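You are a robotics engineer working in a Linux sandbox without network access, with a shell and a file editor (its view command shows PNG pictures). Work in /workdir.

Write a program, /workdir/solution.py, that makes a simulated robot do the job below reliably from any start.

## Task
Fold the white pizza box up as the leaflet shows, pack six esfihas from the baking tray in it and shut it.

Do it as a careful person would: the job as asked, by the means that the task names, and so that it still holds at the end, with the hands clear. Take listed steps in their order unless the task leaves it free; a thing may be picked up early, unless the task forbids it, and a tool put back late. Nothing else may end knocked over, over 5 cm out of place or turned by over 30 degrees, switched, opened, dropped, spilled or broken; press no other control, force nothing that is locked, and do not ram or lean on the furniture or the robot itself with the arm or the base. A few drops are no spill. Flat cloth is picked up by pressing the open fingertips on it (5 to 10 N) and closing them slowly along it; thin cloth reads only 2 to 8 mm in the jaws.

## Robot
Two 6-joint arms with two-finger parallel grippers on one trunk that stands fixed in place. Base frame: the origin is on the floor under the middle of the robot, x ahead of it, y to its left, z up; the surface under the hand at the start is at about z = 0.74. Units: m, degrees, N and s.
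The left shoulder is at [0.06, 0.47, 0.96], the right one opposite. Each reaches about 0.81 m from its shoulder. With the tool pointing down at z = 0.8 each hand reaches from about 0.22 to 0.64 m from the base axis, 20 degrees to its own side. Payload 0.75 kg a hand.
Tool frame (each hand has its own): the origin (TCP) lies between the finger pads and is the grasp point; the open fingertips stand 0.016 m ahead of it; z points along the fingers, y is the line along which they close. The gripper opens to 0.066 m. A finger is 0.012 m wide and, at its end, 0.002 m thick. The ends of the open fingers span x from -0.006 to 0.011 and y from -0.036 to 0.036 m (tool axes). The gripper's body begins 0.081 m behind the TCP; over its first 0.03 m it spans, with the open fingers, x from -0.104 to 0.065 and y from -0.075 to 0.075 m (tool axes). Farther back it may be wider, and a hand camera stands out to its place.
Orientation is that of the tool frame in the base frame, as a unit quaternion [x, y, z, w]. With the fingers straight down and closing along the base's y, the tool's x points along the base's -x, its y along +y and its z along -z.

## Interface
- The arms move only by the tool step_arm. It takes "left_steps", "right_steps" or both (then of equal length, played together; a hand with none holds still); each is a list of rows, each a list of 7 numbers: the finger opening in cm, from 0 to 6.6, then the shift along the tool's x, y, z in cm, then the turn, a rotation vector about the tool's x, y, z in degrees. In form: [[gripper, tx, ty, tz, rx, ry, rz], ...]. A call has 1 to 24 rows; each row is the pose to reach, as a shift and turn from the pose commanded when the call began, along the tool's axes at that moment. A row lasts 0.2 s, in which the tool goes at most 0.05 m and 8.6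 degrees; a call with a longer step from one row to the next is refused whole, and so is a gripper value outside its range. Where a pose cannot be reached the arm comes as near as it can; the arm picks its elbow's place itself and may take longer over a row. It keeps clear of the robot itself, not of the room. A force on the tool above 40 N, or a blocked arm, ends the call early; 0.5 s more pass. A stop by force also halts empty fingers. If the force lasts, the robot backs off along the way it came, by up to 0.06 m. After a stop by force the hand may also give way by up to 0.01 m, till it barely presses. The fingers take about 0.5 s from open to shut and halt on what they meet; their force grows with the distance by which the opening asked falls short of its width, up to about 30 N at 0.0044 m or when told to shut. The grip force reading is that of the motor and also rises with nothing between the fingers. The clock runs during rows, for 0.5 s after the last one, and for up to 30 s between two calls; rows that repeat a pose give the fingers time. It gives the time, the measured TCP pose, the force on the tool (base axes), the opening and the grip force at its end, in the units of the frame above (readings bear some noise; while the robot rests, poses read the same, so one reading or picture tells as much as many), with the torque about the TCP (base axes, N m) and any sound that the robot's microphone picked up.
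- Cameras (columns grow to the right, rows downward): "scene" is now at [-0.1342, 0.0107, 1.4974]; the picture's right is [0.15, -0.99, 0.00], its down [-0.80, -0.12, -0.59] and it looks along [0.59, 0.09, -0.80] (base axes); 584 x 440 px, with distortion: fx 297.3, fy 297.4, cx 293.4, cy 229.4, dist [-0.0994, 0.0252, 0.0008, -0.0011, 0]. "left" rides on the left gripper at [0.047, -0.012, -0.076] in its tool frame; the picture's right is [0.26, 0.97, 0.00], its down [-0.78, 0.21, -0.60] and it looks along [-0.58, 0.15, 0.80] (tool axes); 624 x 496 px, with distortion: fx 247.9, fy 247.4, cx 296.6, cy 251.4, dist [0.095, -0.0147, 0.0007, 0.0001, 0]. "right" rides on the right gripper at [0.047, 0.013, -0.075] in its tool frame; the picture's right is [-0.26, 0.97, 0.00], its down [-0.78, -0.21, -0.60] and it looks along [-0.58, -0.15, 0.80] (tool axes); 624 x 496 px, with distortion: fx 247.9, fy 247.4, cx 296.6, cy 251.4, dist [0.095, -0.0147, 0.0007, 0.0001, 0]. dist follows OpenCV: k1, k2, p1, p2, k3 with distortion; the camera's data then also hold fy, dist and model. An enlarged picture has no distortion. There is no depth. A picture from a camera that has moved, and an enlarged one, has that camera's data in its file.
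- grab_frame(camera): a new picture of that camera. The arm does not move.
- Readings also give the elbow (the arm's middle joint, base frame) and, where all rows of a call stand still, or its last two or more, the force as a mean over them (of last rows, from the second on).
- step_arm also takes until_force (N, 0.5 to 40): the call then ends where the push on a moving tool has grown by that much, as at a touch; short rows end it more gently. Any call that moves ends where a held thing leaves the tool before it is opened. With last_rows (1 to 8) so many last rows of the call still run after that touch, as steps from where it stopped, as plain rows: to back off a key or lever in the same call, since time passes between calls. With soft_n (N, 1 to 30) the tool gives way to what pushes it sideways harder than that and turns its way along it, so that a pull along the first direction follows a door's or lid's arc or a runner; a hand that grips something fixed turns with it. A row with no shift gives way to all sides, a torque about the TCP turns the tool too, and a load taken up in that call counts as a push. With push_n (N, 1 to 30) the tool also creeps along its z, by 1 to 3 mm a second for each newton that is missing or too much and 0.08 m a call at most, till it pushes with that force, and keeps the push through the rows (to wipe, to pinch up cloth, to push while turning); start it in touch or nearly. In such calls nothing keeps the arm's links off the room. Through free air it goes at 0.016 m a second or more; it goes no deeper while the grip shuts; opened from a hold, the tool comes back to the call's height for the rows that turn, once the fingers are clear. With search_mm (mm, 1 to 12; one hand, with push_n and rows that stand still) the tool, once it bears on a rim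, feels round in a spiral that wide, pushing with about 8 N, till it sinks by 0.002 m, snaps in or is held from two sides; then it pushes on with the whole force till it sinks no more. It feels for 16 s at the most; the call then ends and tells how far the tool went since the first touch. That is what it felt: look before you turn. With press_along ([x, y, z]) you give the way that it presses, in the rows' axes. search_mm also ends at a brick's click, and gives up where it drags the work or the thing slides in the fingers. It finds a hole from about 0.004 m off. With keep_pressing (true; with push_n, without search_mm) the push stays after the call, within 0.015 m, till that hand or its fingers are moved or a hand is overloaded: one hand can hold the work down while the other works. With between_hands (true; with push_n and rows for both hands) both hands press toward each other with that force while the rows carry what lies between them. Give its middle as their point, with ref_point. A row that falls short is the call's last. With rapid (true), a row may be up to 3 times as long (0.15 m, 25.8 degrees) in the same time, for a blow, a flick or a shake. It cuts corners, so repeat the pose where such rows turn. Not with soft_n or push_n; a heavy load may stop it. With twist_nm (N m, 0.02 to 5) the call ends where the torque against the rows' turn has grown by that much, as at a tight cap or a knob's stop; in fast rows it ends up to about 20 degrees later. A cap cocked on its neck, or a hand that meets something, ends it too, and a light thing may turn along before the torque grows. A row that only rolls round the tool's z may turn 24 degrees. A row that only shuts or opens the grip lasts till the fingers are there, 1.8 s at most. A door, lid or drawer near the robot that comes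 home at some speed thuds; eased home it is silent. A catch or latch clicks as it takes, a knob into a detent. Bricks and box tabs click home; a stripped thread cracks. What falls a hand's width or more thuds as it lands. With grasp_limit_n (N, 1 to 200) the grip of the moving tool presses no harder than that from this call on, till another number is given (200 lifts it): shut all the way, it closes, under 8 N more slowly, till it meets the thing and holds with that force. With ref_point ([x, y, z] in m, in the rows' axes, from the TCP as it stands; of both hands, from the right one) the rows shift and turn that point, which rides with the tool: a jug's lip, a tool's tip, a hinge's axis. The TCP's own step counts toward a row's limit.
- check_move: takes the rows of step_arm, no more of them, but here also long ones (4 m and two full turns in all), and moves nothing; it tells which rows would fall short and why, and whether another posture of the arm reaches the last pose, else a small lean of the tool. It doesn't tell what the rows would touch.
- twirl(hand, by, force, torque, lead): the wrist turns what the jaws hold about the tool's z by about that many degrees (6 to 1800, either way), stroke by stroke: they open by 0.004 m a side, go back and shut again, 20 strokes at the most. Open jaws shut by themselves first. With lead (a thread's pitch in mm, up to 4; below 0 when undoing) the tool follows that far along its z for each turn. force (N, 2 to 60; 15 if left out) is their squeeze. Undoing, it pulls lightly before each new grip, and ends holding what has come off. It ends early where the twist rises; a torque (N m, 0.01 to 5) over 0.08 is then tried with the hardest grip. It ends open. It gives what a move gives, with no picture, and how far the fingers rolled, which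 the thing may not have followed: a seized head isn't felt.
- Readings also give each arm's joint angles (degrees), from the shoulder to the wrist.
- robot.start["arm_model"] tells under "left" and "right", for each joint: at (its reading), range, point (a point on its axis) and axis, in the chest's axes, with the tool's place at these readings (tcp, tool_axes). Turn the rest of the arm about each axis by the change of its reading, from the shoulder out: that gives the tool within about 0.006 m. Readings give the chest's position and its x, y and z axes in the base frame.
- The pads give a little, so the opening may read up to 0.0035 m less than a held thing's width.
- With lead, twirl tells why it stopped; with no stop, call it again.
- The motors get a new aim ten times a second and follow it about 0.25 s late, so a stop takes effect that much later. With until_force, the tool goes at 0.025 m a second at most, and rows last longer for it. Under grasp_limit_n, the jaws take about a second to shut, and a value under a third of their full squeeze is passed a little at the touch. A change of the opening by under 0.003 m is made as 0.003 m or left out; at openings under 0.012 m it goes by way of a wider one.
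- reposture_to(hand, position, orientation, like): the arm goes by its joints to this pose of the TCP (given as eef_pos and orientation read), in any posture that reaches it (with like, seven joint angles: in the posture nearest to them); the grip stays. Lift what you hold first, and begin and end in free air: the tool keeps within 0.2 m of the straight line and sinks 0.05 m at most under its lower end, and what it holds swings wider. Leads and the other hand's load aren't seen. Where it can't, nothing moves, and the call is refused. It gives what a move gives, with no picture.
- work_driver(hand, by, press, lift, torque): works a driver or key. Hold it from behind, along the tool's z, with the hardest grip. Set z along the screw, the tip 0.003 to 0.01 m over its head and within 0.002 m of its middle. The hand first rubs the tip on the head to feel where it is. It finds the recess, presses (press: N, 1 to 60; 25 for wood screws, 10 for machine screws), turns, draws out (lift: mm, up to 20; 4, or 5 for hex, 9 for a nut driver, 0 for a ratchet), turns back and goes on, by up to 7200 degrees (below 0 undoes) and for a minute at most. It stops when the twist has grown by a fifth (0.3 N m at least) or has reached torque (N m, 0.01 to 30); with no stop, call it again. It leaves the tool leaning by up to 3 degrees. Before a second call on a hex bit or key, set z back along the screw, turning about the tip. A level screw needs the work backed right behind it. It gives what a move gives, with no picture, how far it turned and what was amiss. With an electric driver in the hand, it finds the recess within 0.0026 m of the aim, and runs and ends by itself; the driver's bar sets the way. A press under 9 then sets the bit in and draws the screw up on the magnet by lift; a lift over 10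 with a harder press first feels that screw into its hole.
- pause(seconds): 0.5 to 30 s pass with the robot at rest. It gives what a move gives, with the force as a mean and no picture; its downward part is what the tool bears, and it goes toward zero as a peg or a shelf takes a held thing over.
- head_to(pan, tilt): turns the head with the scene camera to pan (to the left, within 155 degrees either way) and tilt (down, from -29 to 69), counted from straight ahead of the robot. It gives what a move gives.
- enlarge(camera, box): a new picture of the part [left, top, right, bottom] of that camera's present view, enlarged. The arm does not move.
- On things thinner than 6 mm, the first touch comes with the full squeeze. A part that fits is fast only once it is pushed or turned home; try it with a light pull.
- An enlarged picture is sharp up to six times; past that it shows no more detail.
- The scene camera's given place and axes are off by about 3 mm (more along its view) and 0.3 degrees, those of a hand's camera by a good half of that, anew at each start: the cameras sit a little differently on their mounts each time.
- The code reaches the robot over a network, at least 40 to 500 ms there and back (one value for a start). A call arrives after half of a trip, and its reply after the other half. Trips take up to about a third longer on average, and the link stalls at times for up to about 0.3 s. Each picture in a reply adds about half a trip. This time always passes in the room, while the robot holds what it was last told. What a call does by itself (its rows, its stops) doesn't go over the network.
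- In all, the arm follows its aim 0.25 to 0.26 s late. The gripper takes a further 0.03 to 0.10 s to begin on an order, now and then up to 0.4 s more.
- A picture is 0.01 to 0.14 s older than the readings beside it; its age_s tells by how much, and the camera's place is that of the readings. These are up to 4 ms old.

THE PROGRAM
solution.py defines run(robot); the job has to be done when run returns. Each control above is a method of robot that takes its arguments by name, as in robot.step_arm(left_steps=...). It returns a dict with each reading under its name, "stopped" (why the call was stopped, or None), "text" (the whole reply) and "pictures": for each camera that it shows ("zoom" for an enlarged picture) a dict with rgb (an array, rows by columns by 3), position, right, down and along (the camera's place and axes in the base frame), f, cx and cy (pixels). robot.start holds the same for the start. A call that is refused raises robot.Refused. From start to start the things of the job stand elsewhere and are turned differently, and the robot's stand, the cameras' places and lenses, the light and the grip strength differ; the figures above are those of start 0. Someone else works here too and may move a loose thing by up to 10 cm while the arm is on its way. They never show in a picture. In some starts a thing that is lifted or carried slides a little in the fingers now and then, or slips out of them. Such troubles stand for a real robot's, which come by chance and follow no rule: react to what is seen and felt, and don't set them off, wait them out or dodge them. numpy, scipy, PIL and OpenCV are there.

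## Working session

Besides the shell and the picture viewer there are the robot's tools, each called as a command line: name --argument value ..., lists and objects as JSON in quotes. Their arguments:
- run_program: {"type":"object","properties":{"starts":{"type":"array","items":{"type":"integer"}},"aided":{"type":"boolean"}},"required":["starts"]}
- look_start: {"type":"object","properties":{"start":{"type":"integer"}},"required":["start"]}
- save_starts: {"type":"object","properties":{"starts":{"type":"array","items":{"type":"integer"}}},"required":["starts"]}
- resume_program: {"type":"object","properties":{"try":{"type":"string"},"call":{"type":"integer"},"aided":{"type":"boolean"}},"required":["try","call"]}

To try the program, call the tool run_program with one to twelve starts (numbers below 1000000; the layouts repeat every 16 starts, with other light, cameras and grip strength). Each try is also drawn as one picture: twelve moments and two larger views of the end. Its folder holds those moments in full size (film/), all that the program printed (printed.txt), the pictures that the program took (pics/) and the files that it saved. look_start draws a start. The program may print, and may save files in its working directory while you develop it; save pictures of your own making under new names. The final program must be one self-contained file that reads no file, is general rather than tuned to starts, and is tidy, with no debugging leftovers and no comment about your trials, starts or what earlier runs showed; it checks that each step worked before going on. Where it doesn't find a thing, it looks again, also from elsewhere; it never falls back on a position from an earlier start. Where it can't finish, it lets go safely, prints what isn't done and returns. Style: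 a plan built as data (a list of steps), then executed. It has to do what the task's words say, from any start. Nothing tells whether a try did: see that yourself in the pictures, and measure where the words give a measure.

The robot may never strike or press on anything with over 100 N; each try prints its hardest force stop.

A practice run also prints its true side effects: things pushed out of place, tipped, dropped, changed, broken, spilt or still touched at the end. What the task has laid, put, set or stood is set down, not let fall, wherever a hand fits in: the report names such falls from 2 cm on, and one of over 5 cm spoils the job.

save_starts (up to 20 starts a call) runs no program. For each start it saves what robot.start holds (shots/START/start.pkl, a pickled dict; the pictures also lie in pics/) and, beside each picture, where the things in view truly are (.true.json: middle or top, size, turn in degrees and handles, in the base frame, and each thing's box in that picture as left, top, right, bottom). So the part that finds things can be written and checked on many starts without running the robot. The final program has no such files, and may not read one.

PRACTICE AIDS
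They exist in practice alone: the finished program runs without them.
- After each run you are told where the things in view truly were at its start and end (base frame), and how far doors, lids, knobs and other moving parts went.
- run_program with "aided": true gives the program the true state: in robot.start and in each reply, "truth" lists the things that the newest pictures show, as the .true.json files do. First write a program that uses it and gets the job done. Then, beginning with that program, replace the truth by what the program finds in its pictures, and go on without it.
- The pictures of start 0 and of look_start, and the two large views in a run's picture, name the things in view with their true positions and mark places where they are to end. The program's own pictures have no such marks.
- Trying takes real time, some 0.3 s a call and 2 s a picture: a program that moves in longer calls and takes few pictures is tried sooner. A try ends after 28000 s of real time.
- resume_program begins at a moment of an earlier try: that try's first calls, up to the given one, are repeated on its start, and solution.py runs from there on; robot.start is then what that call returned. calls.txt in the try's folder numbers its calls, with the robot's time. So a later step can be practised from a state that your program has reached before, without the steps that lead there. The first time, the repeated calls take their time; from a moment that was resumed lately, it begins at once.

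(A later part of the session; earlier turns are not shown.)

```bash
cd /workdir/src; cat a_base.py b_model.py d_arm.py
```

```text
"""Fold a flat pizza box, pack six esfihas in it and shut it.

Lengths are in millimetres and angles in degrees, except where they go to or
come from the robot. The box frame has its origin on the table under the middle
of the base, u across the box (away from the robot) and v toward the lid.

Creases spring back by about two fifths, so each is bent well past its place.
A model of the blank is matched to the camera's pictures before and after every
move, and a step of the plan is repeated until the pictures show it done.
"""
import re
from collections import namedtuple
from contextlib import suppress
from itertools import product

import cv2
import numpy as np
from scipy import ndimage
from scipy.optimize import least_squares
from scipy.spatial import cKDTree
from scipy.spatial.transform import Rotation

TABLE = 740.0
UP = np.array([0.0, 0.0, 1.0])


class Retry(Exception):
    """A move was broken off; look again and go on from what is seen."""


class Misplaced(Exception):
    """The box has to stand at another place for the next move."""


def expect(holds, otherwise):
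    if not holds:
        raise Retry(otherwise)


# ---------------------------------------------------------------- geometry

def unit(v):
    v = np.asarray(v, float)
    return v / (np.linalg.norm(v, axis=-1, keepdims=True) + 1e-12)


def cs(angle):
    """Cosine and sine."""
    return np.array([np.cos(np.radians(angle)), np.sin(np.radians(angle))])


def turn(vector):
    """Rotation matrix of a rotation vector."""
    return Rotation.from_rotvec(vector, degrees=True).as_matrix()


def turn_of(matrix):
    return Rotation.from_matrix(matrix).as_rotvec(degrees=True)


def about(axis, angle):
    """Rotation(s) about the y (1) or z (2) axis."""
    c, s = cs(np.asarray(angle, float))
    i, j = (axis + 1) % 3, (axis + 2) % 3
    R = np.zeros(np.shape(c) + (3, 3))
    R[..., axis, axis] = 1
    R[..., i, i], R[..., i, j], R[..., j, i], R[..., j, j] = c, -s, s, c
    return R


def frame(along, closing):
    """Tool orientation from the way the fingers point and the line they close on."""
    z = unit(along)
    y = unit(closing - z * np.dot(closing, z))
    return np.column_stack([np.cross(y, z), y, z])


def steps(start, end, size):
    """Values from just after start up to end, no more than size apart."""
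    return np.linspace(start, end, int(abs(end - start) / size) + 2)[1:]


# ---------------------------------------------------------------- the blank

CARD = 3.0
SIDE_U, WALL_V, EAR_V, WING_U, FLAP_V = 101.5, 106.5, 103.0, 97.5, 350.5
SIDE, FRONT, TOP, INNER, BACK, LID, WING = 41.8, 42.8, 7.3, 38.9, 43.5, 200.5, 34.0

Panel = namedtuple('Panel', 'parent hinge out outlines')


def mirrored(half):
    return half + [(-u, v) for u, v in reversed(half)]


def blank_panels():
    """The flat blank: each panel's parent, hinge point, outward direction and convex outlines."""
    tab = [(39, -195.5), (40, -198.5), (71, -198.5), (72, -195.5)]
    panels = {
        'base': Panel(None, (0, 0), (0, 1), [mirrored([(SIDE_U, -WALL_V), (SIDE_U, WALL_V)])]),
        'front wall': Panel('base', (0, -WALL_V), (0, -1), [mirrored([(101.3, -149.3), (101.3, -WALL_V)])]),
        'wall top': Panel('front wall', (0, -149.3), (0, -1), [mirrored([(98, -156.6), (98.5, -149.3)])]),
        'inner wall': Panel('wall top', (0, -156.6), (0, -1),
                            [mirrored([(95.5, -195.5), (98, -156.6)]), tab, [(-u, v) for u, v in tab]]),
        'back wall': Panel('base', (0, WALL_V), (0, 1), [mirrored([(100.5, WALL_V), (100.5, 150)])]),
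        'lid': Panel('back wall', (0, 150), (0, 1), [mirrored([(WING_U, 150), (WING_U, FLAP_V)])]),
        'flap': Panel('lid', (0, FLAP_V), (0, 1), [mirrored([(92.5, FLAP_V), (80.5, 385)])]),
    }
    for name, s in (('near', -1), ('far', 1)):
        for part, parent, hinge, out, outline in (
                ('side', 'base', (SIDE_U, 0), (1, 0),
                 [(SIDE_U, -EAR_V), (143.3, -EAR_V), (143.3, EAR_V), (SIDE_U, EAR_V)]),
                ('front ear', name + ' side', (122.5, -EAR_V), (0, -1),
                 [(103.5, -EAR_V), (103.5, -157.7), (131.5, -157.7), (141.5, -137), (141.5, -EAR_V)]),
                ('back ear', name + ' side', (122.5, EAR_V), (0, 1),
                 [(103.5, EAR_V), (141.5, EAR_V), (141.5, 133), (131.5, 152.8), (103.5, 152.8)]),
                ('wing', 'lid', (WING_U, 250), (1, 0),
                 [(WING_U, 155.5), (104, 157.5), (113, 166), (123, 178), (131.5, 192.5), (131.5, 330),
                  (WING_U, 344)])):
            panels[name + ' ' + part] = Panel(parent, (s * hinge[0], hinge[1]), (s * out[0], out[1]),
                                              [[(s * u, v) for u, v in outline]])
    return panels


PANELS = blank_panels()
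NAMES = list(PANELS)


def lineage(name):
    return [name] + lineage(PANELS[name].parent) if name else []


# CARRIES[k, i]: the crease of panel k swings panel i.
CARRIES = np.array([[k in lineage(i) for i in NAMES] for k in NAMES])
LONG = 'back wall', 'lid'  # the creases that swing the whole lid
# How far each crease may have moved between two looks without being worked.
GIVE, FIXED = np.where(np.isin(NAMES, LONG), 1.0, 3.0), np.full(len(NAMES), 0.01)


class Slabs:
    """The panels as convex slabs in the flat blank, with sample points along their edges."""

    def __init__(self):
        planes, white, self.owner, samples = [], [], [], []
        for index, name in enumerate(NAMES):
            creases = [p for n, p in PANELS.items() if p.parent and name in (n, p.parent)]
            for outline in PANELS[name].outlines:
                corners = np.array([(u, v, CARD / 2) for u, v in outline], float)
                faces = [(0, 0, 1, CARD), (0, 0, -1, 0)]
                plain = [True, True]
                for a, b in zip(corners, np.roll(corners, -1, 0)):
                    along = unit(b - a)
                    out = np.cross(along, UP)
                    out *= np.sign(out @ (a - corners.mean(0)))
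                    crease = any(abs(np.dot(a[:2] - p.hinge, p.out)) + abs(np.dot(b[:2] - p.hinge, p.out)) < 0.1
                                 for p in creases)
                    faces.append((*out, out @ a + crease))
                    plain.append(crease)
                    length = np.linalg.norm(b - a)
                    count = int(round(length / 6))
                    samples += [(*(a + along * length * (i + 0.5) / count + out * crease + UP * z), *along, index)
                                for i in range(count) for z in (-CARD / 2, CARD / 2)]
                planes.append(faces + faces[:1] * (9 - len(faces)))
                white.append(plain + plain[:1] * (9 - len(plain)))
                self.owner.append(index)
        self.planes, self.white, samples = np.array(planes, float), np.array(white), np.array(samples)
        self.points, self.tangents, self.panel = samples[:, :3], samples[:, 3:6], samples[:, 6].astype(int)


SLABS = Slabs()


class Box:
    """Where the box stands (x, y, yaw) and how far each crease is bent."""

    def __init__(self, place, angles=None):
        self.place = np.array(place, float)
        self.angles = np.zeros(len(NAMES)) if angles is None else np.array(angles, float)

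    def __getitem__(self, name):
        """A crease's angle, or the sum of several."""
        return self.angles[NAMES.index(name)] if isinstance(name, str) else sum(self[part] for part in name)

    def __setitem__(self, name, angle):
        self.angles[NAMES.index(name)] = angle

    def copy(self):
        return Box(self.place, self.angles)

    def bent(self, angles):
        """A copy with these creases at other angles."""
        return Box(self.place, [angles.get(name, angle) for name, angle in zip(NAMES, self.angles)])

    @property
    def origin(self):
        return np.array([self.place[0], self.place[1], TABLE])

    @property
    def axes(self):
        return about(2, self.place[2])

    def to_world(self, points):
        return self.origin + np.asarray(points, float) @ self.axes.T

    def to_box(self, points):
        return (points - self.origin) @ self.axes

    def frames(self):
        """Each panel's rotation and shift from the flat blank, and its crease's axis and point."""
        R, t, axes, pivots = [self.axes], [self.origin], [UP], [self.origin]
        for name, angle in zip(NAMES[1:], self.angles[1:]):
            panel = PANELS[name]
            k = NAMES.index(panel.parent)
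            axis, hinge = np.array([panel.out[1], -panel.out[0], 0.0]), np.array([*panel.hinge, CARD / 2])
            axes.append(R[k] @ axis)
            pivots.append(R[k] @ hinge + t[k])
            R.append(R[k] @ turn(axis * angle))
            t.append(pivots[-1] - R[-1] @ hinge)
        return np.array(R), np.array(t), np.array(axes), np.array(pivots)

    def rim(self, names=NAMES):
        """Points along the edges of these panels."""
        R, t = self.frames()[:2]
        chosen = np.isin(SLABS.panel, [NAMES.index(n) for n in names])
        panel = SLABS.panel[chosen]
        return np.einsum('nij,nj->ni', R[panel], SLABS.points[chosen]) + t[panel]

    def shows_face(self, eye, rays, frames=None):
        """Which rays from the eye first meet a white face (not a cut edge, not nothing)."""
        R, t = (a[SLABS.owner] for a in (frames or self.frames())[:2])
        normals = np.einsum('sij,spj->spi', R, SLABS.planes[..., :3])
        gap = SLABS.planes[..., 3] + np.einsum('spi,si->sp', normals, t - eye)
        slope = normals.astype(np.float32) @ rays.T.astype(np.float32) + np.float32(1e-9)
        depth = gap.astype(np.float32)[..., None] / slope
        entering = np.where(slope < 0, depth, np.float32(0))
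        first = entering.max(1)
        first[(first >= np.where(slope > 0, depth, np.float32(1e9)).min(1)) | (first <= 0)] = np.inf
        slab, ray = first.argmin(0), np.arange(len(rays))
        return np.isfinite(first[slab, ray]) & SLABS.white[slab, entering[slab, :, ray].argmax(1)]


# ---------------------------------------------------------------- the arms

SHOULDER = {'left': np.array([60.0, 470, 960]), 'right': np.array([60.0, -470, 960])}
SIGNS = {'left': np.array([-1.0, 1, 1, -1, 1, -1]), 'right': np.ones(6)}
UPPER_ARM, FOREARM, HAND = np.array([59.55, 0, 300]), 300.0, 199.7
LOWEST, HIGHEST = np.array([-175, -104, 22, -175, -105, -175]), np.array([175, 63, 165, 175, 120, 175])
STIFFNESS = np.array([43.0, 230, 220, 70, 35, 10])  # N m / rad
LIKELY_ERROR = np.array([2, 1.5, 1.5, 3, 3, 3, 8, 8, 4, 2, 2, 2, 0.3, 0.3, 0.3])
PARKED = np.array([-15.0, -40, 125, 0, 45, 0])
TIP, CAMERA, OPEN = np.array([3, 0, 13.5]), np.array([47.0, 0, -76]), 66.0
SIGHT = about(1, -14)[:, 2]  # from the camera, through the part of its picture that the fingers leave free
HULL = np.array([(x, side * y, z) for side in (1, -1) for x, y, z in (
    (0, 36, 13), (0, 75, -81), (0, 75, -111), (-104, 30, -90), (65, 22, -76), (28, 28, -200), (-28, 28, -200))]) - TIP
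# Wrist postures: bent down, bent up, or with the whole arm in one upright plane.
BENT, FLIPPED, PLANAR = 1, -1, 0


class Pose(namedtuple('Pose', 'point axes grip', defaults=[None])):
    """The point between the fingertips, the tool's axes and the opening."""

    def above(self, height):
        return self._replace(point=self.point + height * UP)


def forward(side, joints):
    """TCP and tool axes, and a point and the axis of each joint."""
    angles = np.moveaxis(joints * SIGNS[side], -1, 0)
    R, point, pivots, hinges = np.eye(3), SHOULDER[side], [], []
    links = {1: UPPER_ARM, 2: UP * FOREARM, 5: UP * HAND}
    for k, axis in enumerate((2, 1, 1, 2, 1, 2)):
        R = R @ about(axis, angles[k])
        pivots.append(point)
        hinges.append(R[..., axis] * SIGNS[side][k])
        point = point + R @ links.get(k, np.zeros(3))
    return point, R, np.stack(np.broadcast_arrays(*pivots), -2), np.stack(hinges, -2)


def bearing(v):
    return np.degrees(np.arctan2(v[..., 1], v[..., 0]))


def arccos(x):
    return np.degrees(np.arccos(np.clip(x, -1, 1)))


def inverse(side, tcp, axes, posture):
    """Joint angles for a tool pose; out of reach, those of the stretched arm."""
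    wrist = tcp - axes[..., 2] * HAND - SHOULDER[side]
    waist, reach, upper = bearing(wrist), np.linalg.norm(wrist, axis=-1), np.linalg.norm(UPPER_ARM)
    slope, crook = arccos(wrist[..., 2] / reach), arccos(UPPER_ARM[2] / upper)
    shoulder = slope - crook - arccos((upper ** 2 + reach ** 2 - FOREARM ** 2) / (2 * upper * reach))
    fore = slope + arccos((FOREARM ** 2 + reach ** 2 - upper ** 2) / (2 * FOREARM * reach))
    M = about(1, -fore) @ about(2, -waist) @ axes
    if posture == PLANAR:
        hand = 0 * waist, bearing(M[..., [2, 0], 2]), 0 * waist
    else:
        hand = (bearing(posture * M[..., 2]), posture * arccos(M[..., 2, 2]),
                bearing(posture * M[..., 2, :] * [-1, 1, 1]))
    return np.stack([waist, shoulder, fore - shoulder, *hand], -1) * SIGNS[side]


def sag_and_friction(side, joints):
    """How far each joint sags under the arm's weight, and how far it trails a move."""
    _, R, pivots, hinges = forward(side, joints)
    shoulder, elbow, wrist = pivots[[0, 2, 3]]
    load = np.zeros(6)
    for centre, mass, last in ((0.35 * shoulder + 0.65 * elbow, 0.8, 1), ((elbow + wrist) / 2, 0.95, 2),
                               (wrist + 90 * R[:, 2], 0.75, 5)):
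        load += mass * 9.81e-3 * (np.cross(centre - pivots, -UP) * hinges).sum(1) * (np.arange(6) <= last)
    return (load * [0, 0.155, 0.145, 0.5, 0.8, 0],
            [0.33, 0.1, 0.43, 0.12, 0.13, 0.3] + abs(load) * [0, 0.08, 0, 0, 0.07, 0])


def stack(poses):
    return np.array([p.point for p in poses]), np.array([p.axes for p in poses])


def hull_of(points, axes):
    return points[..., None, :] + HULL @ np.swapaxes(axes, -1, -2)


class Arm:
    """One arm, commanded in true poses: it allows for its measured errors, sag, friction and softness."""

    def __init__(self, cell, side):
        self.cell, self.side = cell, side
        self.error = np.zeros(15)  # joint offsets, shoulder shift, camera shift and turn
        self.measured, self.posture, self.drift = False, BENT, np.zeros(6)
        self.sent, self.grip, self.goal = self.joints(), self.width, self.pose()

    def read(self, name):
        return self.cell.reply[self.side + '_' + name]

    @property
    def width(self):
        return 1000 * self.read('gripper_width')

    def joints(self):
        """The joint readings, made finer by the pose reading."""
        rough = np.delete(self.read('joint angles'), 2)
        fine = inverse(self.side, 1000 * np.array(self.read('eef_pos')),
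                       Rotation.from_quat(self.read('orientation')).as_matrix(), BENT if rough[4] >= 0 else FLIPPED)
        return fine if abs(fine - rough).max() < 0.5 else rough

    def pose(self, joints=None):
        tcp, axes = forward(self.side, (self.joints() if joints is None else joints) + self.error[:6])[:2]
        return Pose(tcp + axes @ TIP + self.error[6:9], axes)

    def solve(self, points, axes, posture):
        points = points - self.error[6:9]
        if posture == PLANAR:
            axes = about(2, bearing(points - SHOULDER[self.side])) @ about(1, arccos(axes[..., 2, 2]))
        return inverse(self.side, points - axes @ TIP, axes, posture) - self.error[:6]

    def slanted(self, point, tilt, grip=None):
        """The planar pose with the fingers tilted away from the shoulder."""
        azimuth = bearing(point - self.error[6:9] - SHOULDER[self.side])
        return Pose(point, about(2, azimuth) @ about(1, 180 - tilt), grip)

    def margin(self, points, axes, posture):
        """The least room along a path: degrees to the joints' limits, millimetres to things around."""
        joints = np.unwrap(self.solve(points, axes, posture), period=360, axis=-2)
        room = np.minimum(joints - LOWEST, HIGHEST - joints).min(-1)
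        if posture != PLANAR:
            room = np.minimum(room, abs(joints[..., 4]) - 12)
        return np.minimum(room, self.clearance(points, axes)).min(-1)

    def clearance(self, points, axes):
        """The hand's room from the robot's own platform and shoulder, and from the things around."""
        hull = hull_of(points, axes)
        x, y, z = np.moveaxis(hull - self.error[6:9] - SHOULDER[self.side], -1, 0)
        robot = np.minimum(np.maximum(x - 128, z + 65), np.hypot(x, y) - 115)
        return np.minimum(robot, self.cell.room.for_hand(hull)).min(-1)

    def resync(self):
        """After a stop the command is the pose that the arm had then; it has sagged from there since."""
        self.sent = self.joints() - 0.8 * sag_and_friction(self.side, self.joints())[0]

    def send(self, aims, grips, **options):
        """Play joint aims and openings as rows."""
        rows, joints, grip = [], self.sent, self.grip
        for aim, opening in zip(aims, grips):
            (p0, R0), (p1, R1) = forward(self.side, joints)[:2], forward(self.side, aim)[:2]
            count = int(max(np.linalg.norm(p1 - p0) / 44, np.linalg.norm(turn_of(R0.T @ R1)) / 8)) + 1
            rows += [[joints + (aim - joints) * k / count, grip + (opening - grip) * k / count]
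                     for k in range(1, count + 1)]
            joints, grip = aim, opening
        # The gripper makes no change under 3 mm, so small ones are gathered.
        grip, last, way = self.grip, 0, 0
        for index, row in enumerate(rows):
            if abs(row[1] - grip) > 3.05:
                grip, last, way = row[1], index, np.sign(row[1] - grip)
            row[1] = grip
        if (grips[-1] - grip) * way > 0:
            for row in rows[last:]:
                row[1] = grips[-1]
        while rows:
            p0, R0 = forward(self.side, self.sent)[:2]
            played = []
            for joints, grip in rows[:24]:
                p, R = forward(self.side, joints)[:2]
                played.append(np.r_[np.clip(grip, 0, OPEN) / 10, (p - p0) @ R0 / 10, turn_of(R0.T @ R)].tolist())
            reply = self.cell.call('step_arm', **{self.side + '_steps': played}, **options)
            stop = reply['stopped'] or ('out of reach' if 'out of reach' in reply['text'] else '')
            count = int(re.search(r'row (\d+)', stop + ' row 24').group(1))
            self.sent, self.grip = rows[:count][-1]
            rows = rows[count:] or rows[-1:] * bool(stop)
            if stop:
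                self.resync()
                if 'left the tool' in stop:
                    return self.send(*zip(*rows), **options)
                self.goal = self.pose()
                raise Retry(stop)

    def path(self, poses, push=0.0, step=12, swing=5, **options):
        """Follow poses in straight lines, pushing down (or along a vector) with that many newtons."""
        force = -UP * push if np.isscalar(push) else push
        point, axes, grip = self.goal.point, self.goal.axes, self.grip
        targets, grips = [], [grip]
        for pose in poses:
            spin, opening = turn_of(axes.T @ pose.axes), grip if pose.grip is None else pose.grip
            count = int(max(np.linalg.norm(pose.point - point) / step, np.linalg.norm(spin) / swing, 1e-3) + 0.999)
            for t in np.arange(1, count + 1) / count:
                targets.append(self.solve(point + (pose.point - point) * t, axes @ turn(spin * t), self.posture))
                grips.append(grip + (opening - grip) * t)
            point, axes, grip = pose.point, pose.axes, opening
        before, aims = self.joints(), []
        if abs(np.diff([before] + targets, axis=0)).max() > 60 or min(q[2] for q in targets) < 14:
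            raise Retry('out of reach')
        for target in targets:
            sag, friction = sag_and_friction(self.side, target)
            tcp, R, pivots, hinges = forward(self.side, target)
            give = np.degrees(np.cross(tcp + R @ TIP - pivots, force) * hinges).sum(1) / 1000 / STIFFNESS
            self.drift = np.clip(self.drift + 2 * np.clip((target - before) / 0.08, -1, 1), -1, 1)
            if not aims:
                aims.append(before - sag + 0.8 * friction * self.drift + give)
            aims.append(target - sag + friction * self.drift + give)
            before = target
        self.goal = Pose(point, axes)
        self.send(aims, grips, **options)

    def move(self, point, push=0.0, **options):
        self.path([Pose(point, self.goal.axes)], push, **options)

    def fingers(self, opening, **options):
        self.send([self.sent], [opening], **options)

    def settle(self):
        """Take up what is left between the hand and its goal."""
        for _ in range(3):
            if np.linalg.norm(self.pose().point - self.goal.point) < 1:
                return
            target = self.solve(self.goal.point, self.goal.axes, self.posture)
            miss, (sag, friction) = target - self.joints(), sag_and_friction(self.side, target)
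            way = np.sign(miss) * (abs(miss) > 0.05)
            aim = np.where(way * self.drift > 0.9, self.sent + miss, target - sag + friction * way)
            self.drift = np.where(way == 0, self.drift, way)
            self.send([np.where(way == 0, self.sent, aim)], [self.grip])

    def touch(self, pose, push):
        """Come down on a surface; returns how much higher it lies than the pose."""
        self.path([pose.above(8)])
        self.settle()
        self.move(pose.point - 4 * UP, push, step=4)
        higher = self.pose().point[2] - pose.point[2] - 1
        self.goal = Pose(pose.point + higher * UP, pose.axes)
        return higher

    def raised(self, joints, height):
        """These joints with the shoulder swung back until the hand is above that height."""
        tries = joints - np.outer(np.arange(0, 60, 1.5), [0, 1, 0, 0, 0, 0])
        lowest = hull_of(*self.pose(tries)[:2])[..., 2].min(-1)
        return tries[np.minimum(lowest, TABLE + height).argmax()]

    def swing_to(self, joints, grip=None):
        """Go by the joints through free air, as near as the arm can come."""
        self.goal, self.drift = self.pose(joints), np.zeros(6)
        if abs(joints - self.joints()).max() > 1.5 or grip is not None and abs(grip - self.grip) > 3:
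            try:
                self.send([joints - sag_and_friction(self.side, joints)[0]], [self.grip if grip is None else grip],
                          grasp_limit_n=200)
            except Retry as stop:
                if str(stop) != 'out of reach':
                    raise

    def reposture(self, start, end, depth=0):
        aim = end - sag_and_friction(self.side, end)[0]
        tcp, axes = forward(self.side, aim)[:2]
        try:
            reply = self.cell.call('reposture_to', hand=self.side, position=(tcp / 1000).tolist(),
                                   orientation=Rotation.from_matrix(axes).as_quat().tolist(),
                                   like=np.insert(aim, 2, 0).tolist())
        except Retry:
            if depth > 2:
                raise
            self.reposture(start, (start + end) / 2, depth + 1)
            return self.reposture((start + end) / 2, end, depth + 1)
        self.sent = aim
        if reply['stopped']:
            self.resync()
            raise Retry(reply['stopped'])

    def travel(self, target, grip=None):
        """Open the fingers, rise clear of everything, cross over and come down on these joint angles."""
        if self.grip < OPEN - 4:
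            self.fingers(OPEN)
        ceiling = self.cell.ceiling()
        for height in ceiling + np.array([40, 110, 190, 270]):
            start, end = self.raised(self.joints(), height), self.raised(target, height)
            points, axes = self.pose(np.linspace(start, end, 16))[:2]
            if hull_of(points, axes)[..., 2].min() > TABLE + ceiling + 15 and self.clearance(points, axes).min() > 0:
                break
        self.swing_to(start)
        self.reposture(start, end)
        self.swing_to(target, grip)

    def go(self, pose, posture):
        self.posture = posture
        self.travel(self.solve(pose.point, pose.axes, posture), pose.grip)

    def park(self):
        if abs(self.joints() - PARKED).max() > 5:
            self.travel(PARKED, OPEN)

    def let_go(self):
        """Open the fingers till nothing presses on them, and draw them out."""
        self.goal = self.pose()
        if self.goal.point[2] < TABLE + 80:
            for opening in steps(min(self.width, OPEN - 1), OPEN, 16):
                self.fingers(opening)
                if self.read('gripper_force') < 1:
                    break
            self.move(self.goal.point + 10 * UP - 45 * self.goal.axes[:, 2], grasp_limit_n=200)

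    def view(self):
        view = View(self.cell.robot.grab_frame(camera=self.side)['pictures'][self.side])
        view.joints = self.joints()
        view.eye, view.axes = self.camera(view, self.error)
        return view

    def camera(self, view, error):
        """Where the camera was for this picture, if the arm has these errors."""
        (p0, R0), (p1, R1) = (forward(self.side, view.joints + k * error[:6])[:2] for k in (0, 1))
        return (p1 + error[6:9] + R1 @ ((view.stated[0] - p0) @ R0 + error[9:12]),
                R1 @ turn(error[12:]) @ R0.T @ view.stated[1])

    def viewpoints(self, target, distance, tilts):
        """Poses and postures that have the target in sight."""
        lowest = TABLE + self.cell.ceiling()
        for azimuth, tilt, posture in product(range(0, 360, 30), tilts, (BENT, FLIPPED)):
            axes = about(2, azimuth) @ about(1, 180 - tilt)
            point = target + axes @ (TIP - CAMERA - distance * SIGHT)
            if (point[2] > lowest and self.clearance(point, axes) > 20
                    and self.margin(point[None], axes[None], posture) > 3):
                yield Pose(point, axes, OPEN), posture

    def fit(self, views, touched=None):
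        """Fit the arm's errors to aligned pictures and to its joints on touching the card; returns the worst miss."""
        def misses(error):
            cameras = [self.camera(view, error) for view in views]
            return np.array([view.firmness @ np.r_[eye - view.eye, turn_of(axes @ view.axes.T)]
                             for view, (eye, axes) in zip(views, cameras)])

        def residuals(error):
            self.error = error
            height = 0 if touched is None else self.pose(touched).point[2] - TABLE - CARD - 1
            return np.r_[misses(error).ravel(), error / LIKELY_ERROR, height / 0.5]

        self.error = least_squares(residuals, self.error, x_scale=LIKELY_ERROR, ftol=1e-4).x
        return np.linalg.norm(misses(self.error), axis=1).max()
```

```bash
cd /workdir/src; cat c_vision.py e_room.py
```

```text
# ---------------------------------------------------------------- seeing

class View:
    """A picture without distortion, its camera's pose, and maps of how bright and how brown it is."""

    def __init__(self, picture):
        self.f, self.centre = float(picture['f']), np.array([picture['cx'], picture['cy']], float)
        rgb = np.ascontiguousarray(picture['rgb'][..., :3])
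        if picture.get('dist') is not None:
            lens = np.array([[self.f, 0, self.centre[0]], [0, picture.get('fy', self.f), self.centre[1]], [0, 0, 1]])
            square = lens.copy()
            square[1, 1] = self.f
            rgb = cv2.undistort(rgb, lens, np.array(picture['dist'], float), None, square)
        self.rgb = cv2.GaussianBlur(rgb.astype(np.float32), (0, 0), 0.6)
        self.stated = self.eye, self.axes = (1000 * np.array(picture['position'], float),
                                             np.column_stack([unit(picture[k]) for k in ('right', 'down', 'along')]))
        self.shift = np.zeros(3)
        # White is the brightest of what lies well below the horizon.
        pixels = np.stack(np.meshgrid(np.arange(0, rgb.shape[1], 3), np.arange(0, rgb.shape[0], 3)), -1)
        below = self.rgb[::3, ::3][unit(self.rays(pixels))[..., 2] < -0.35]
        self.rgb /= below[below[:, 2] >= np.percentile(below[:, 2], 95)].mean(0)
        red, self.light = self.rgb[..., 0], np.ascontiguousarray(self.rgb[..., 2])
        self.brown = (red - self.light) / (red + self.light + np.float32(0.1))

    def project(self, points):
        p = (points - self.eye) @ self.axes
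        return p[..., :2] / np.maximum(p[..., 2:], 1) * self.f + self.centre

    def rays(self, pixels):
        p = (pixels - self.centre) / self.f
        return np.concatenate([p, np.ones_like(p[..., :1])], -1) @ self.axes.T

    def on_level(self, pixels, z):
        rays = self.rays(np.asarray(pixels, float))
        return self.eye + rays * (z - self.eye[2]) / rays[..., 2:]

    def covers(self, pixels, border=3):
        return ((pixels > border) & (pixels < np.array(self.light.shape[::-1]) - 1 - border)).all(-1)

    @staticmethod
    def sample(image, pixels):
        return cv2.remap(image, pixels.astype(np.float32), None, cv2.INTER_LINEAR, borderMode=cv2.BORDER_CONSTANT)


Edges = namedtuple('Edges', 'points panel pixels normals weights')


def expected_edges(view, box, panels=None):
    """The points where a white face should end against the table or a cut edge, with normals off the face."""
    frames = box.frames()
    chosen = slice(None) if panels is None else panels[SLABS.panel]
    panel = SLABS.panel[chosen]
    points = np.einsum('nij,nj->ni', frames[0][panel], SLABS.points[chosen]) + frames[1][panel]
    pixels = view.project(points)
    along = view.project(points + np.einsum('nij,nj->ni', frames[0][panel], SLABS.tangents[chosen])) - pixels
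    scale = view.f / np.linalg.norm(points - view.eye, axis=1)
    keep = view.covers(pixels) & (view.f < scale * 2.2 * ((points - view.eye) @ view.axes[:, 2]))
    points, panel, pixels, along, scale = (a[keep] for a in (points, panel, pixels, along, scale))
    normals = unit(along[:, ::-1] * [1, -1])
    aside = normals * 0.3 * scale[:, None]
    rays = view.rays(np.vstack([pixels - aside, pixels + aside]))
    before, after = box.shows_face(view.eye, rays, frames).reshape(2, -1)
    normals[after] *= -1
    weights = np.minimum(1, np.linalg.norm(along, axis=1) / scale)
    return Edges(*(a[before != after] for a in (points, panel, pixels, normals, weights)))


def edge_evidence(view, edges, reach):
    """Across each edge: offsets in pixels, the step down from white there, and whether the robot hides it."""
    offsets = np.arange(-reach - 2, reach + 2.1, 0.5)
    line = edges.pixels[:, None] + edges.normals[:, None] * offsets[:, None]
    beside = edges.normals[:, None, ::-1] * [1.5, -1.5]
    light, brown = (sum(view.sample(image, line + k * beside) for k in (-1, 0, 1)) / 3
                    for image in (view.light, view.brown))
    step = (light[:, 2:-6] - light[:, 6:-2]) / (light[:, 1:-7] + 0.05)
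    browner = np.maximum(brown[:, 6:-2], brown[:, 8:]) - brown[:, :-8]
    step *= np.clip(browner / 0.08, 0, 1) * np.clip((light[:, 1:-7] - 0.3) / 0.1, 0, 1)
    hidden = ((light < 0.42) & (brown < 0.1)).mean(1) > 0.4
    return offsets[4:-4], step, hidden


def edge_score(view, box, panels=None, reach=1.5):
    """How many of the expected edge points are in the picture, and how many should be."""
    edges = expected_edges(view, box, panels)
    if not len(edges.points):
        return 0.0, 0.0
    _, step, hidden = edge_evidence(view, edges, reach)
    found = np.clip(step.max(1) / 0.2, 0, 1)
    return edges.weights @ found, edges.weights @ np.maximum(found, ~hidden)


Matches = namedtuple('Matches', 'points panel gradients misses weights')


def match_edges(view, box, reach):
    """Edge points with their miss in pixels, and the miss's gradient for a shift of each point."""
    edges = expected_edges(view, box)
    if not len(edges.points):
        raise Retry('the box is out of view')
    offsets, step, _ = edge_evidence(view, edges, reach)
    best = (np.minimum(step, 0.2 + 0.2 * step) * (1 - 0.3 * (offsets / reach) ** 2)).argmax(1)
    rows = np.arange(len(best))
    low, peak, high = (step[rows, np.clip(best + k, 0, len(offsets) - 1)] for k in (-1, 0, 1))
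    misses = -offsets[best] - np.clip(0.25 * (high - low) / np.maximum(2 * peak - low - high, 1e-3), -0.5, 0.5)
    slant = (edges.normals * (edges.pixels - view.centre)).sum(1)
    depth = (edges.points - view.eye) @ view.axes[:, 2]
    gradients = np.c_[edges.normals * view.f, -slant] @ view.axes.T / depth[:, None]
    weights = edges.weights * np.clip((peak - 0.06) / 0.1, 0, 1)
    return Matches(edges.points, edges.panel, gradients, misses, weights)


def swing_columns(matches, axes, pivots):
    """Change of each miss per degree that the points swing about each of these axes."""
    moved = np.cross(axes, matches.points[:, None] - pivots)
    return np.radians(np.einsum('nkj,nj->nk', moved, matches.gradients))


def robust_step(columns, misses, weights, scale, offset, spread):
    """Least-squares change that discounts far misses, under a prior that wants the offset undone."""
    change = np.zeros(columns.shape[1])
    for width in (2 * scale, scale, scale):
        left = misses + columns @ change
        weighted = columns.T * weights / (1 + (left / width) ** 2) ** 2 / (2 * scale) ** 2
        change = -np.linalg.solve(weighted @ columns + np.diag(spread ** -2.0), weighted @ misses + offset / spread ** 2)
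    return change


def search_place(view, box, radius, swing, pitch):
    """Coarse search for the place where the box's outline has card inside it and table outside."""
    edges = expected_edges(view, box)
    scale = view.f / np.linalg.norm(edges.points - view.eye, axis=1, keepdims=True)
    card = np.clip((view.light - 0.35) / 0.15, 0, 1) * (view.brown < 0.14) - (view.brown > 0.2)
    card = cv2.GaussianBlur(card.astype(np.float32), (0, 0), max(1.0, pitch * scale.mean() / 3))
    pixels = np.vstack([edges.pixels + edges.normals * scale * k * pitch for k in (-0.8, 0.8)])
    face = box.shows_face(view.eye, view.rays(pixels))
    points = view.on_level(pixels, np.tile(edges.points[:, 2:], (2, 1)))
    every = max(1, len(points) // 400)
    points, signs = box.to_box(points)[::every], np.where(face, 1 / face.mean(), -1 / (1 - face.mean()))[::every]
    shifts = np.arange(-radius, radius + 1, pitch)
    shifts = np.stack(np.meshgrid(shifts, shifts, [0]), -1).reshape(-1, 3)
    best = (-np.inf, None)
    for yaw in np.arange(-swing, swing + 0.1, pitch / 3):
        moved = Box(box.place + [0, 0, yaw]).to_world(points) + shifts[:, None]
        scores = view.sample(card, view.project(moved)) @ signs / len(signs)
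        scores -= 1e-4 * (np.linalg.norm(shifts, axis=1) + abs(yaw))
        best = max(best, (scores.max(), (*shifts[scores.argmax()][:2], yaw)))
    return Box(box.place + best[1], box.angles)


def refine(views, box, spread, reaches, leeway=(30, 30, 10)):
    """Fit place and angles to the edges, and let each camera shift a little.

    The spread tells how far each angle may be from the given one, the leeway the same for the place.
    """
    fitted, count = box.copy(), len(NAMES) + 2
    spread = np.r_[leeway, spread[1:], np.ones(3 * len(views))]
    for reach in reaches:
        parts = []
        for view, own in zip(views, np.eye(len(views))):
            matches = match_edges(view, fitted, reach)
            swings = swing_columns(matches, *fitted.frames()[2:]) * CARRIES.T[matches.panel]
            parts.append((np.c_[matches.gradients[:, :2], swings, -np.kron(own, matches.gradients)],
                          matches.misses, matches.weights))
        offset = np.concatenate([fitted.place - box.place, (fitted.angles - box.angles)[1:]]
                                + [view.shift for view in views])
        change = robust_step(*map(np.concatenate, zip(*parts)), 0.25 * reach, offset, spread)
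        fitted.place += change[:3]
        fitted.angles[1:] += change[3:count]
        for view, shift in zip(views, change[count:].reshape(-1, 3)):
            view.eye, view.shift = view.eye + shift, view.shift + shift
    return fitted


def align_camera(view, box):
    """Move a view's camera until the box's edges fit, and note how firmly they hold it."""
    eye, axes = view.eye, view.axes
    for reach in (40, 30, 20, 12, 8, 5, 3, 2, 2):
        matches = match_edges(view, box, reach)
        columns = -np.c_[matches.gradients, swing_columns(matches, np.eye(3), view.eye)]
        offset = np.r_[view.eye - eye, turn_of(view.axes @ axes.T)]
        change = robust_step(columns, matches.misses, matches.weights, 0.25 * reach, offset, np.repeat([12.0, 4], 3))
        view.eye, view.axes = view.eye + change[:3], turn(change[3:]) @ view.axes
    scatter = 4 * np.linalg.inv(columns.T * matches.weights @ columns + 1e-3 * np.eye(6))
    view.firmness = np.linalg.inv(np.linalg.cholesky(scatter + np.diag(np.repeat([0.7, 0.15], 3) ** 2)))
    return agreement([view], box) > 0.55


def scan_angle(views, box, name, span):
    """Set one crease to the angle within this span that explains the most edges."""
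    trial, panels, expected = box.copy(), CARRIES[NAMES.index(name)], box[name]
    angles = np.arange(max(-12, expected - span), min(126, expected + span), 0.5 if name in LONG else 1.5)
    scores = []
    for trial[name] in angles:
        found, due = np.sum([edge_score(view, trial, panels) for view in views], 0)
        scores.append(found - 0.3 * due - abs(trial[name] - expected) / 30)
    box[name] = angles[np.convolve(np.pad(scores, 1, 'edge'), [1, 2, 1], 'valid').argmax()]


def agreement(views, box):
    found, due = np.sum([edge_score(view, box, reach=2) for view in views], 0)
    return found / (due + 10)


def locate(views, box, outcomes):
    """Match the box to pictures, after a move that may have left its creases at any of these angles."""
    best = (0, None)
    guesses = [box.bent(outcome) for outcome in outcomes] + [box]
    loose = {part for outcome in outcomes for name in outcome for part in lineage(name)[:1 if name in LONG else 3]}
    loose = [name for name in NAMES[1:] if name in loose]
    spread = np.where(np.isin(NAMES, loose), 3 * GIVE, GIVE)
    for radius, swing, pitch in ((25, 6, 5), (130, 30, 10)):
        for guess in guesses:
            trial = refine(views, search_place(views[0], guess, radius, swing, pitch), spread, (8, 5, 3))
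            for span in (120, 12) if loose else ():
                for name in loose:
                    scan_angle(views, trial, name, span)
                trial = refine(views, trial, FIXED, (5, 3))
            trial = refine(views, trial.bent({n: guess[n] for n in NAMES if n not in loose}), spread, (5, 3, 2, 2))
            best = max(best, (agreement(views, trial), trial), key=lambda pair: pair[0])
        if best[0] > 0.6:
            break
    return best[1] if best[0] > 0.45 else None


def find_esfihas(view, middle, radius):
    """The middles of the dark fillings in light crusts that lie round this point."""
    span = np.arange(-radius, radius + 1, 1.5)
    grid = np.stack(np.meshgrid(middle[0] + span, middle[1] + span, [TABLE + 14]), -1)[:, :, 0]
    pixels = view.project(grid)
    rgb, food = view.sample(view.rgb, pixels), view.sample(view.brown, pixels) > 0.15
    offsets = 1.5 * np.mgrid[-24:25, -24:25]
    distance, quarters = np.hypot(*offsets), [(a * offsets[0] >= 0) & (b * offsets[1] >= 0)
                                              for a, b in product((1, -1), repeat=2)]

    def ring(image, inner, outer, part=True):
        kernel = (distance >= inner) & (distance < outer) & part
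        return cv2.filter2D(image.astype(np.float32), -1, kernel / kernel.sum(), borderType=cv2.BORDER_CONSTANT)

    yellow = rgb[..., 1] - rgb[..., 2]
    crust, filling = np.min([ring(yellow, 16, 24, part) for part in quarters], 0), ring(yellow, 0, 12)
    likeness = (crust - filling) / (ring(rgb[..., 0], 0, 24) + 0.1) * ring(food, 0, 23) ** 3
    score = likeness + 0.5 * (ring(food, 20, 26) - ring(food, 26, 32)) * (likeness > 0.015)
    peaks = (score == ndimage.maximum_filter(score, 25)) & (score > 0.2) & (likeness > 0.02)
    return list(grid[peaks][np.argsort(-score[peaks])])


# ---------------------------------------------------------------- the room

GRID = np.stack(np.meshgrid(np.arange(0, 1000, 5.0), np.arange(-700, 1200, 5.0), [TABLE], indexing='ij'), -1)[:, :, 0]


def distance_from(mask):
    """Distance from a region of the grid, below zero inside it."""
    return 5 * (ndimage.distance_transform_edt(~mask) - ndimage.distance_transform_edt(mask))


def convex(mask):
    corners = cv2.convexHull(np.argwhere(mask)[:, ::-1].astype(np.int32))
    return cv2.fillConvexPoly(np.zeros(mask.shape, np.uint8), corners, 1) > 0


def main_part(mask, weights):
    """The connected part of a mask that holds the most weight."""
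    labels, count = ndimage.label(mask)
    totals = ndimage.sum(weights, labels, range(1, count + 1))
    if not np.any(totals):
        raise Retry('the table, the leaflet or the tray is not seen')
    return labels == 1 + np.argmax(totals)


class Room:
    """How far each spot on the table's level is from the table's edge, the leaflet and the tray."""

    def __init__(self):
        self.edge = self.tray = np.full(GRID.shape[:2], 999.0)
        self.leaflet = 520 - GRID[..., 0]

    def survey(self, view, box, esfihas):
        pixels = view.project(GRID)
        light, brown = view.sample(view.light, pixels), view.sample(view.brown, pixels)
        card = box.shows_face(view.eye, (GRID - view.eye).reshape(-1, 3)).reshape(light.shape)
        card = ndimage.binary_dilation(card, iterations=3)
        bare = ndimage.binary_opening((brown > 0.18) | card, iterations=3)
        bare, table = main_part(bare, card), np.zeros_like(bare)
        (x0, x1), (y0, y1) = (
            (int(np.percentile(part.argmax(0), 40)), len(part) - int(np.percentile(part[::-1].argmax(0), 40)))
            for part in (bare[:, bare.sum(0) > 30], bare.T[:, bare.sum(1) > 60]))
        table[x0:x1, y0:y1] = True
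        things = ndimage.binary_opening(table & ~((brown > 0.18) | card), iterations=2)
        food = np.zeros_like(table)
        for esfiha in esfihas:
            food |= np.linalg.norm((GRID - esfiha)[..., :2], axis=-1) < 45
        self.edge = -distance_from(table) - 10
        self.tray = distance_from(convex(main_part(things & (distance_from(food) < 60) | food, food)))
        self.leaflet = distance_from(convex(main_part(things & (self.tray > 0), (light > 0.55) & (self.edge > 0))))

    @staticmethod
    def at(field, points):
        index = np.clip(np.round((points - GRID[0, 0])[..., :2] / 5).astype(int), 0, np.array(field.shape) - 1)
        return field[index[..., 0], index[..., 1]]

    def for_hand(self, points):
        """How far points of a hand are from the leaflet and, where they are low, from the table's edge."""
        height = points[..., 2] - TABLE
        leaflet = np.maximum(self.at(self.leaflet, points) + 0.6 * height - 15, height - 290)
        return np.minimum(leaflet, np.maximum(self.at(self.edge, points), 3 * (height - 8)))

    def for_box(self, box, places, rises=False):
        """The box's room at each of these places; what lies low and stays so fits under the robot's platform."""
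        def placed(points):
            return np.c_[places[:, :2], 0 * places[:, 0]][:, None] + points @ about(2, -places[:, 2])

        outline = box.to_box(box.rim())[::12]
        rim, middles = placed(outline), placed(np.array([(0, 0, 0), (0, 250, 0)], float))
        platform = rim[..., 0] - np.where((outline[:, 2] > 50) | rises, 187, 105)
        clear = np.minimum.reduce([self.at(self.leaflet, rim) - 10, self.at(self.tray, rim) - 5, platform])
        return np.minimum(clear.min(-1), (self.at(self.edge, middles) - [45, 10]).min(-1))
```

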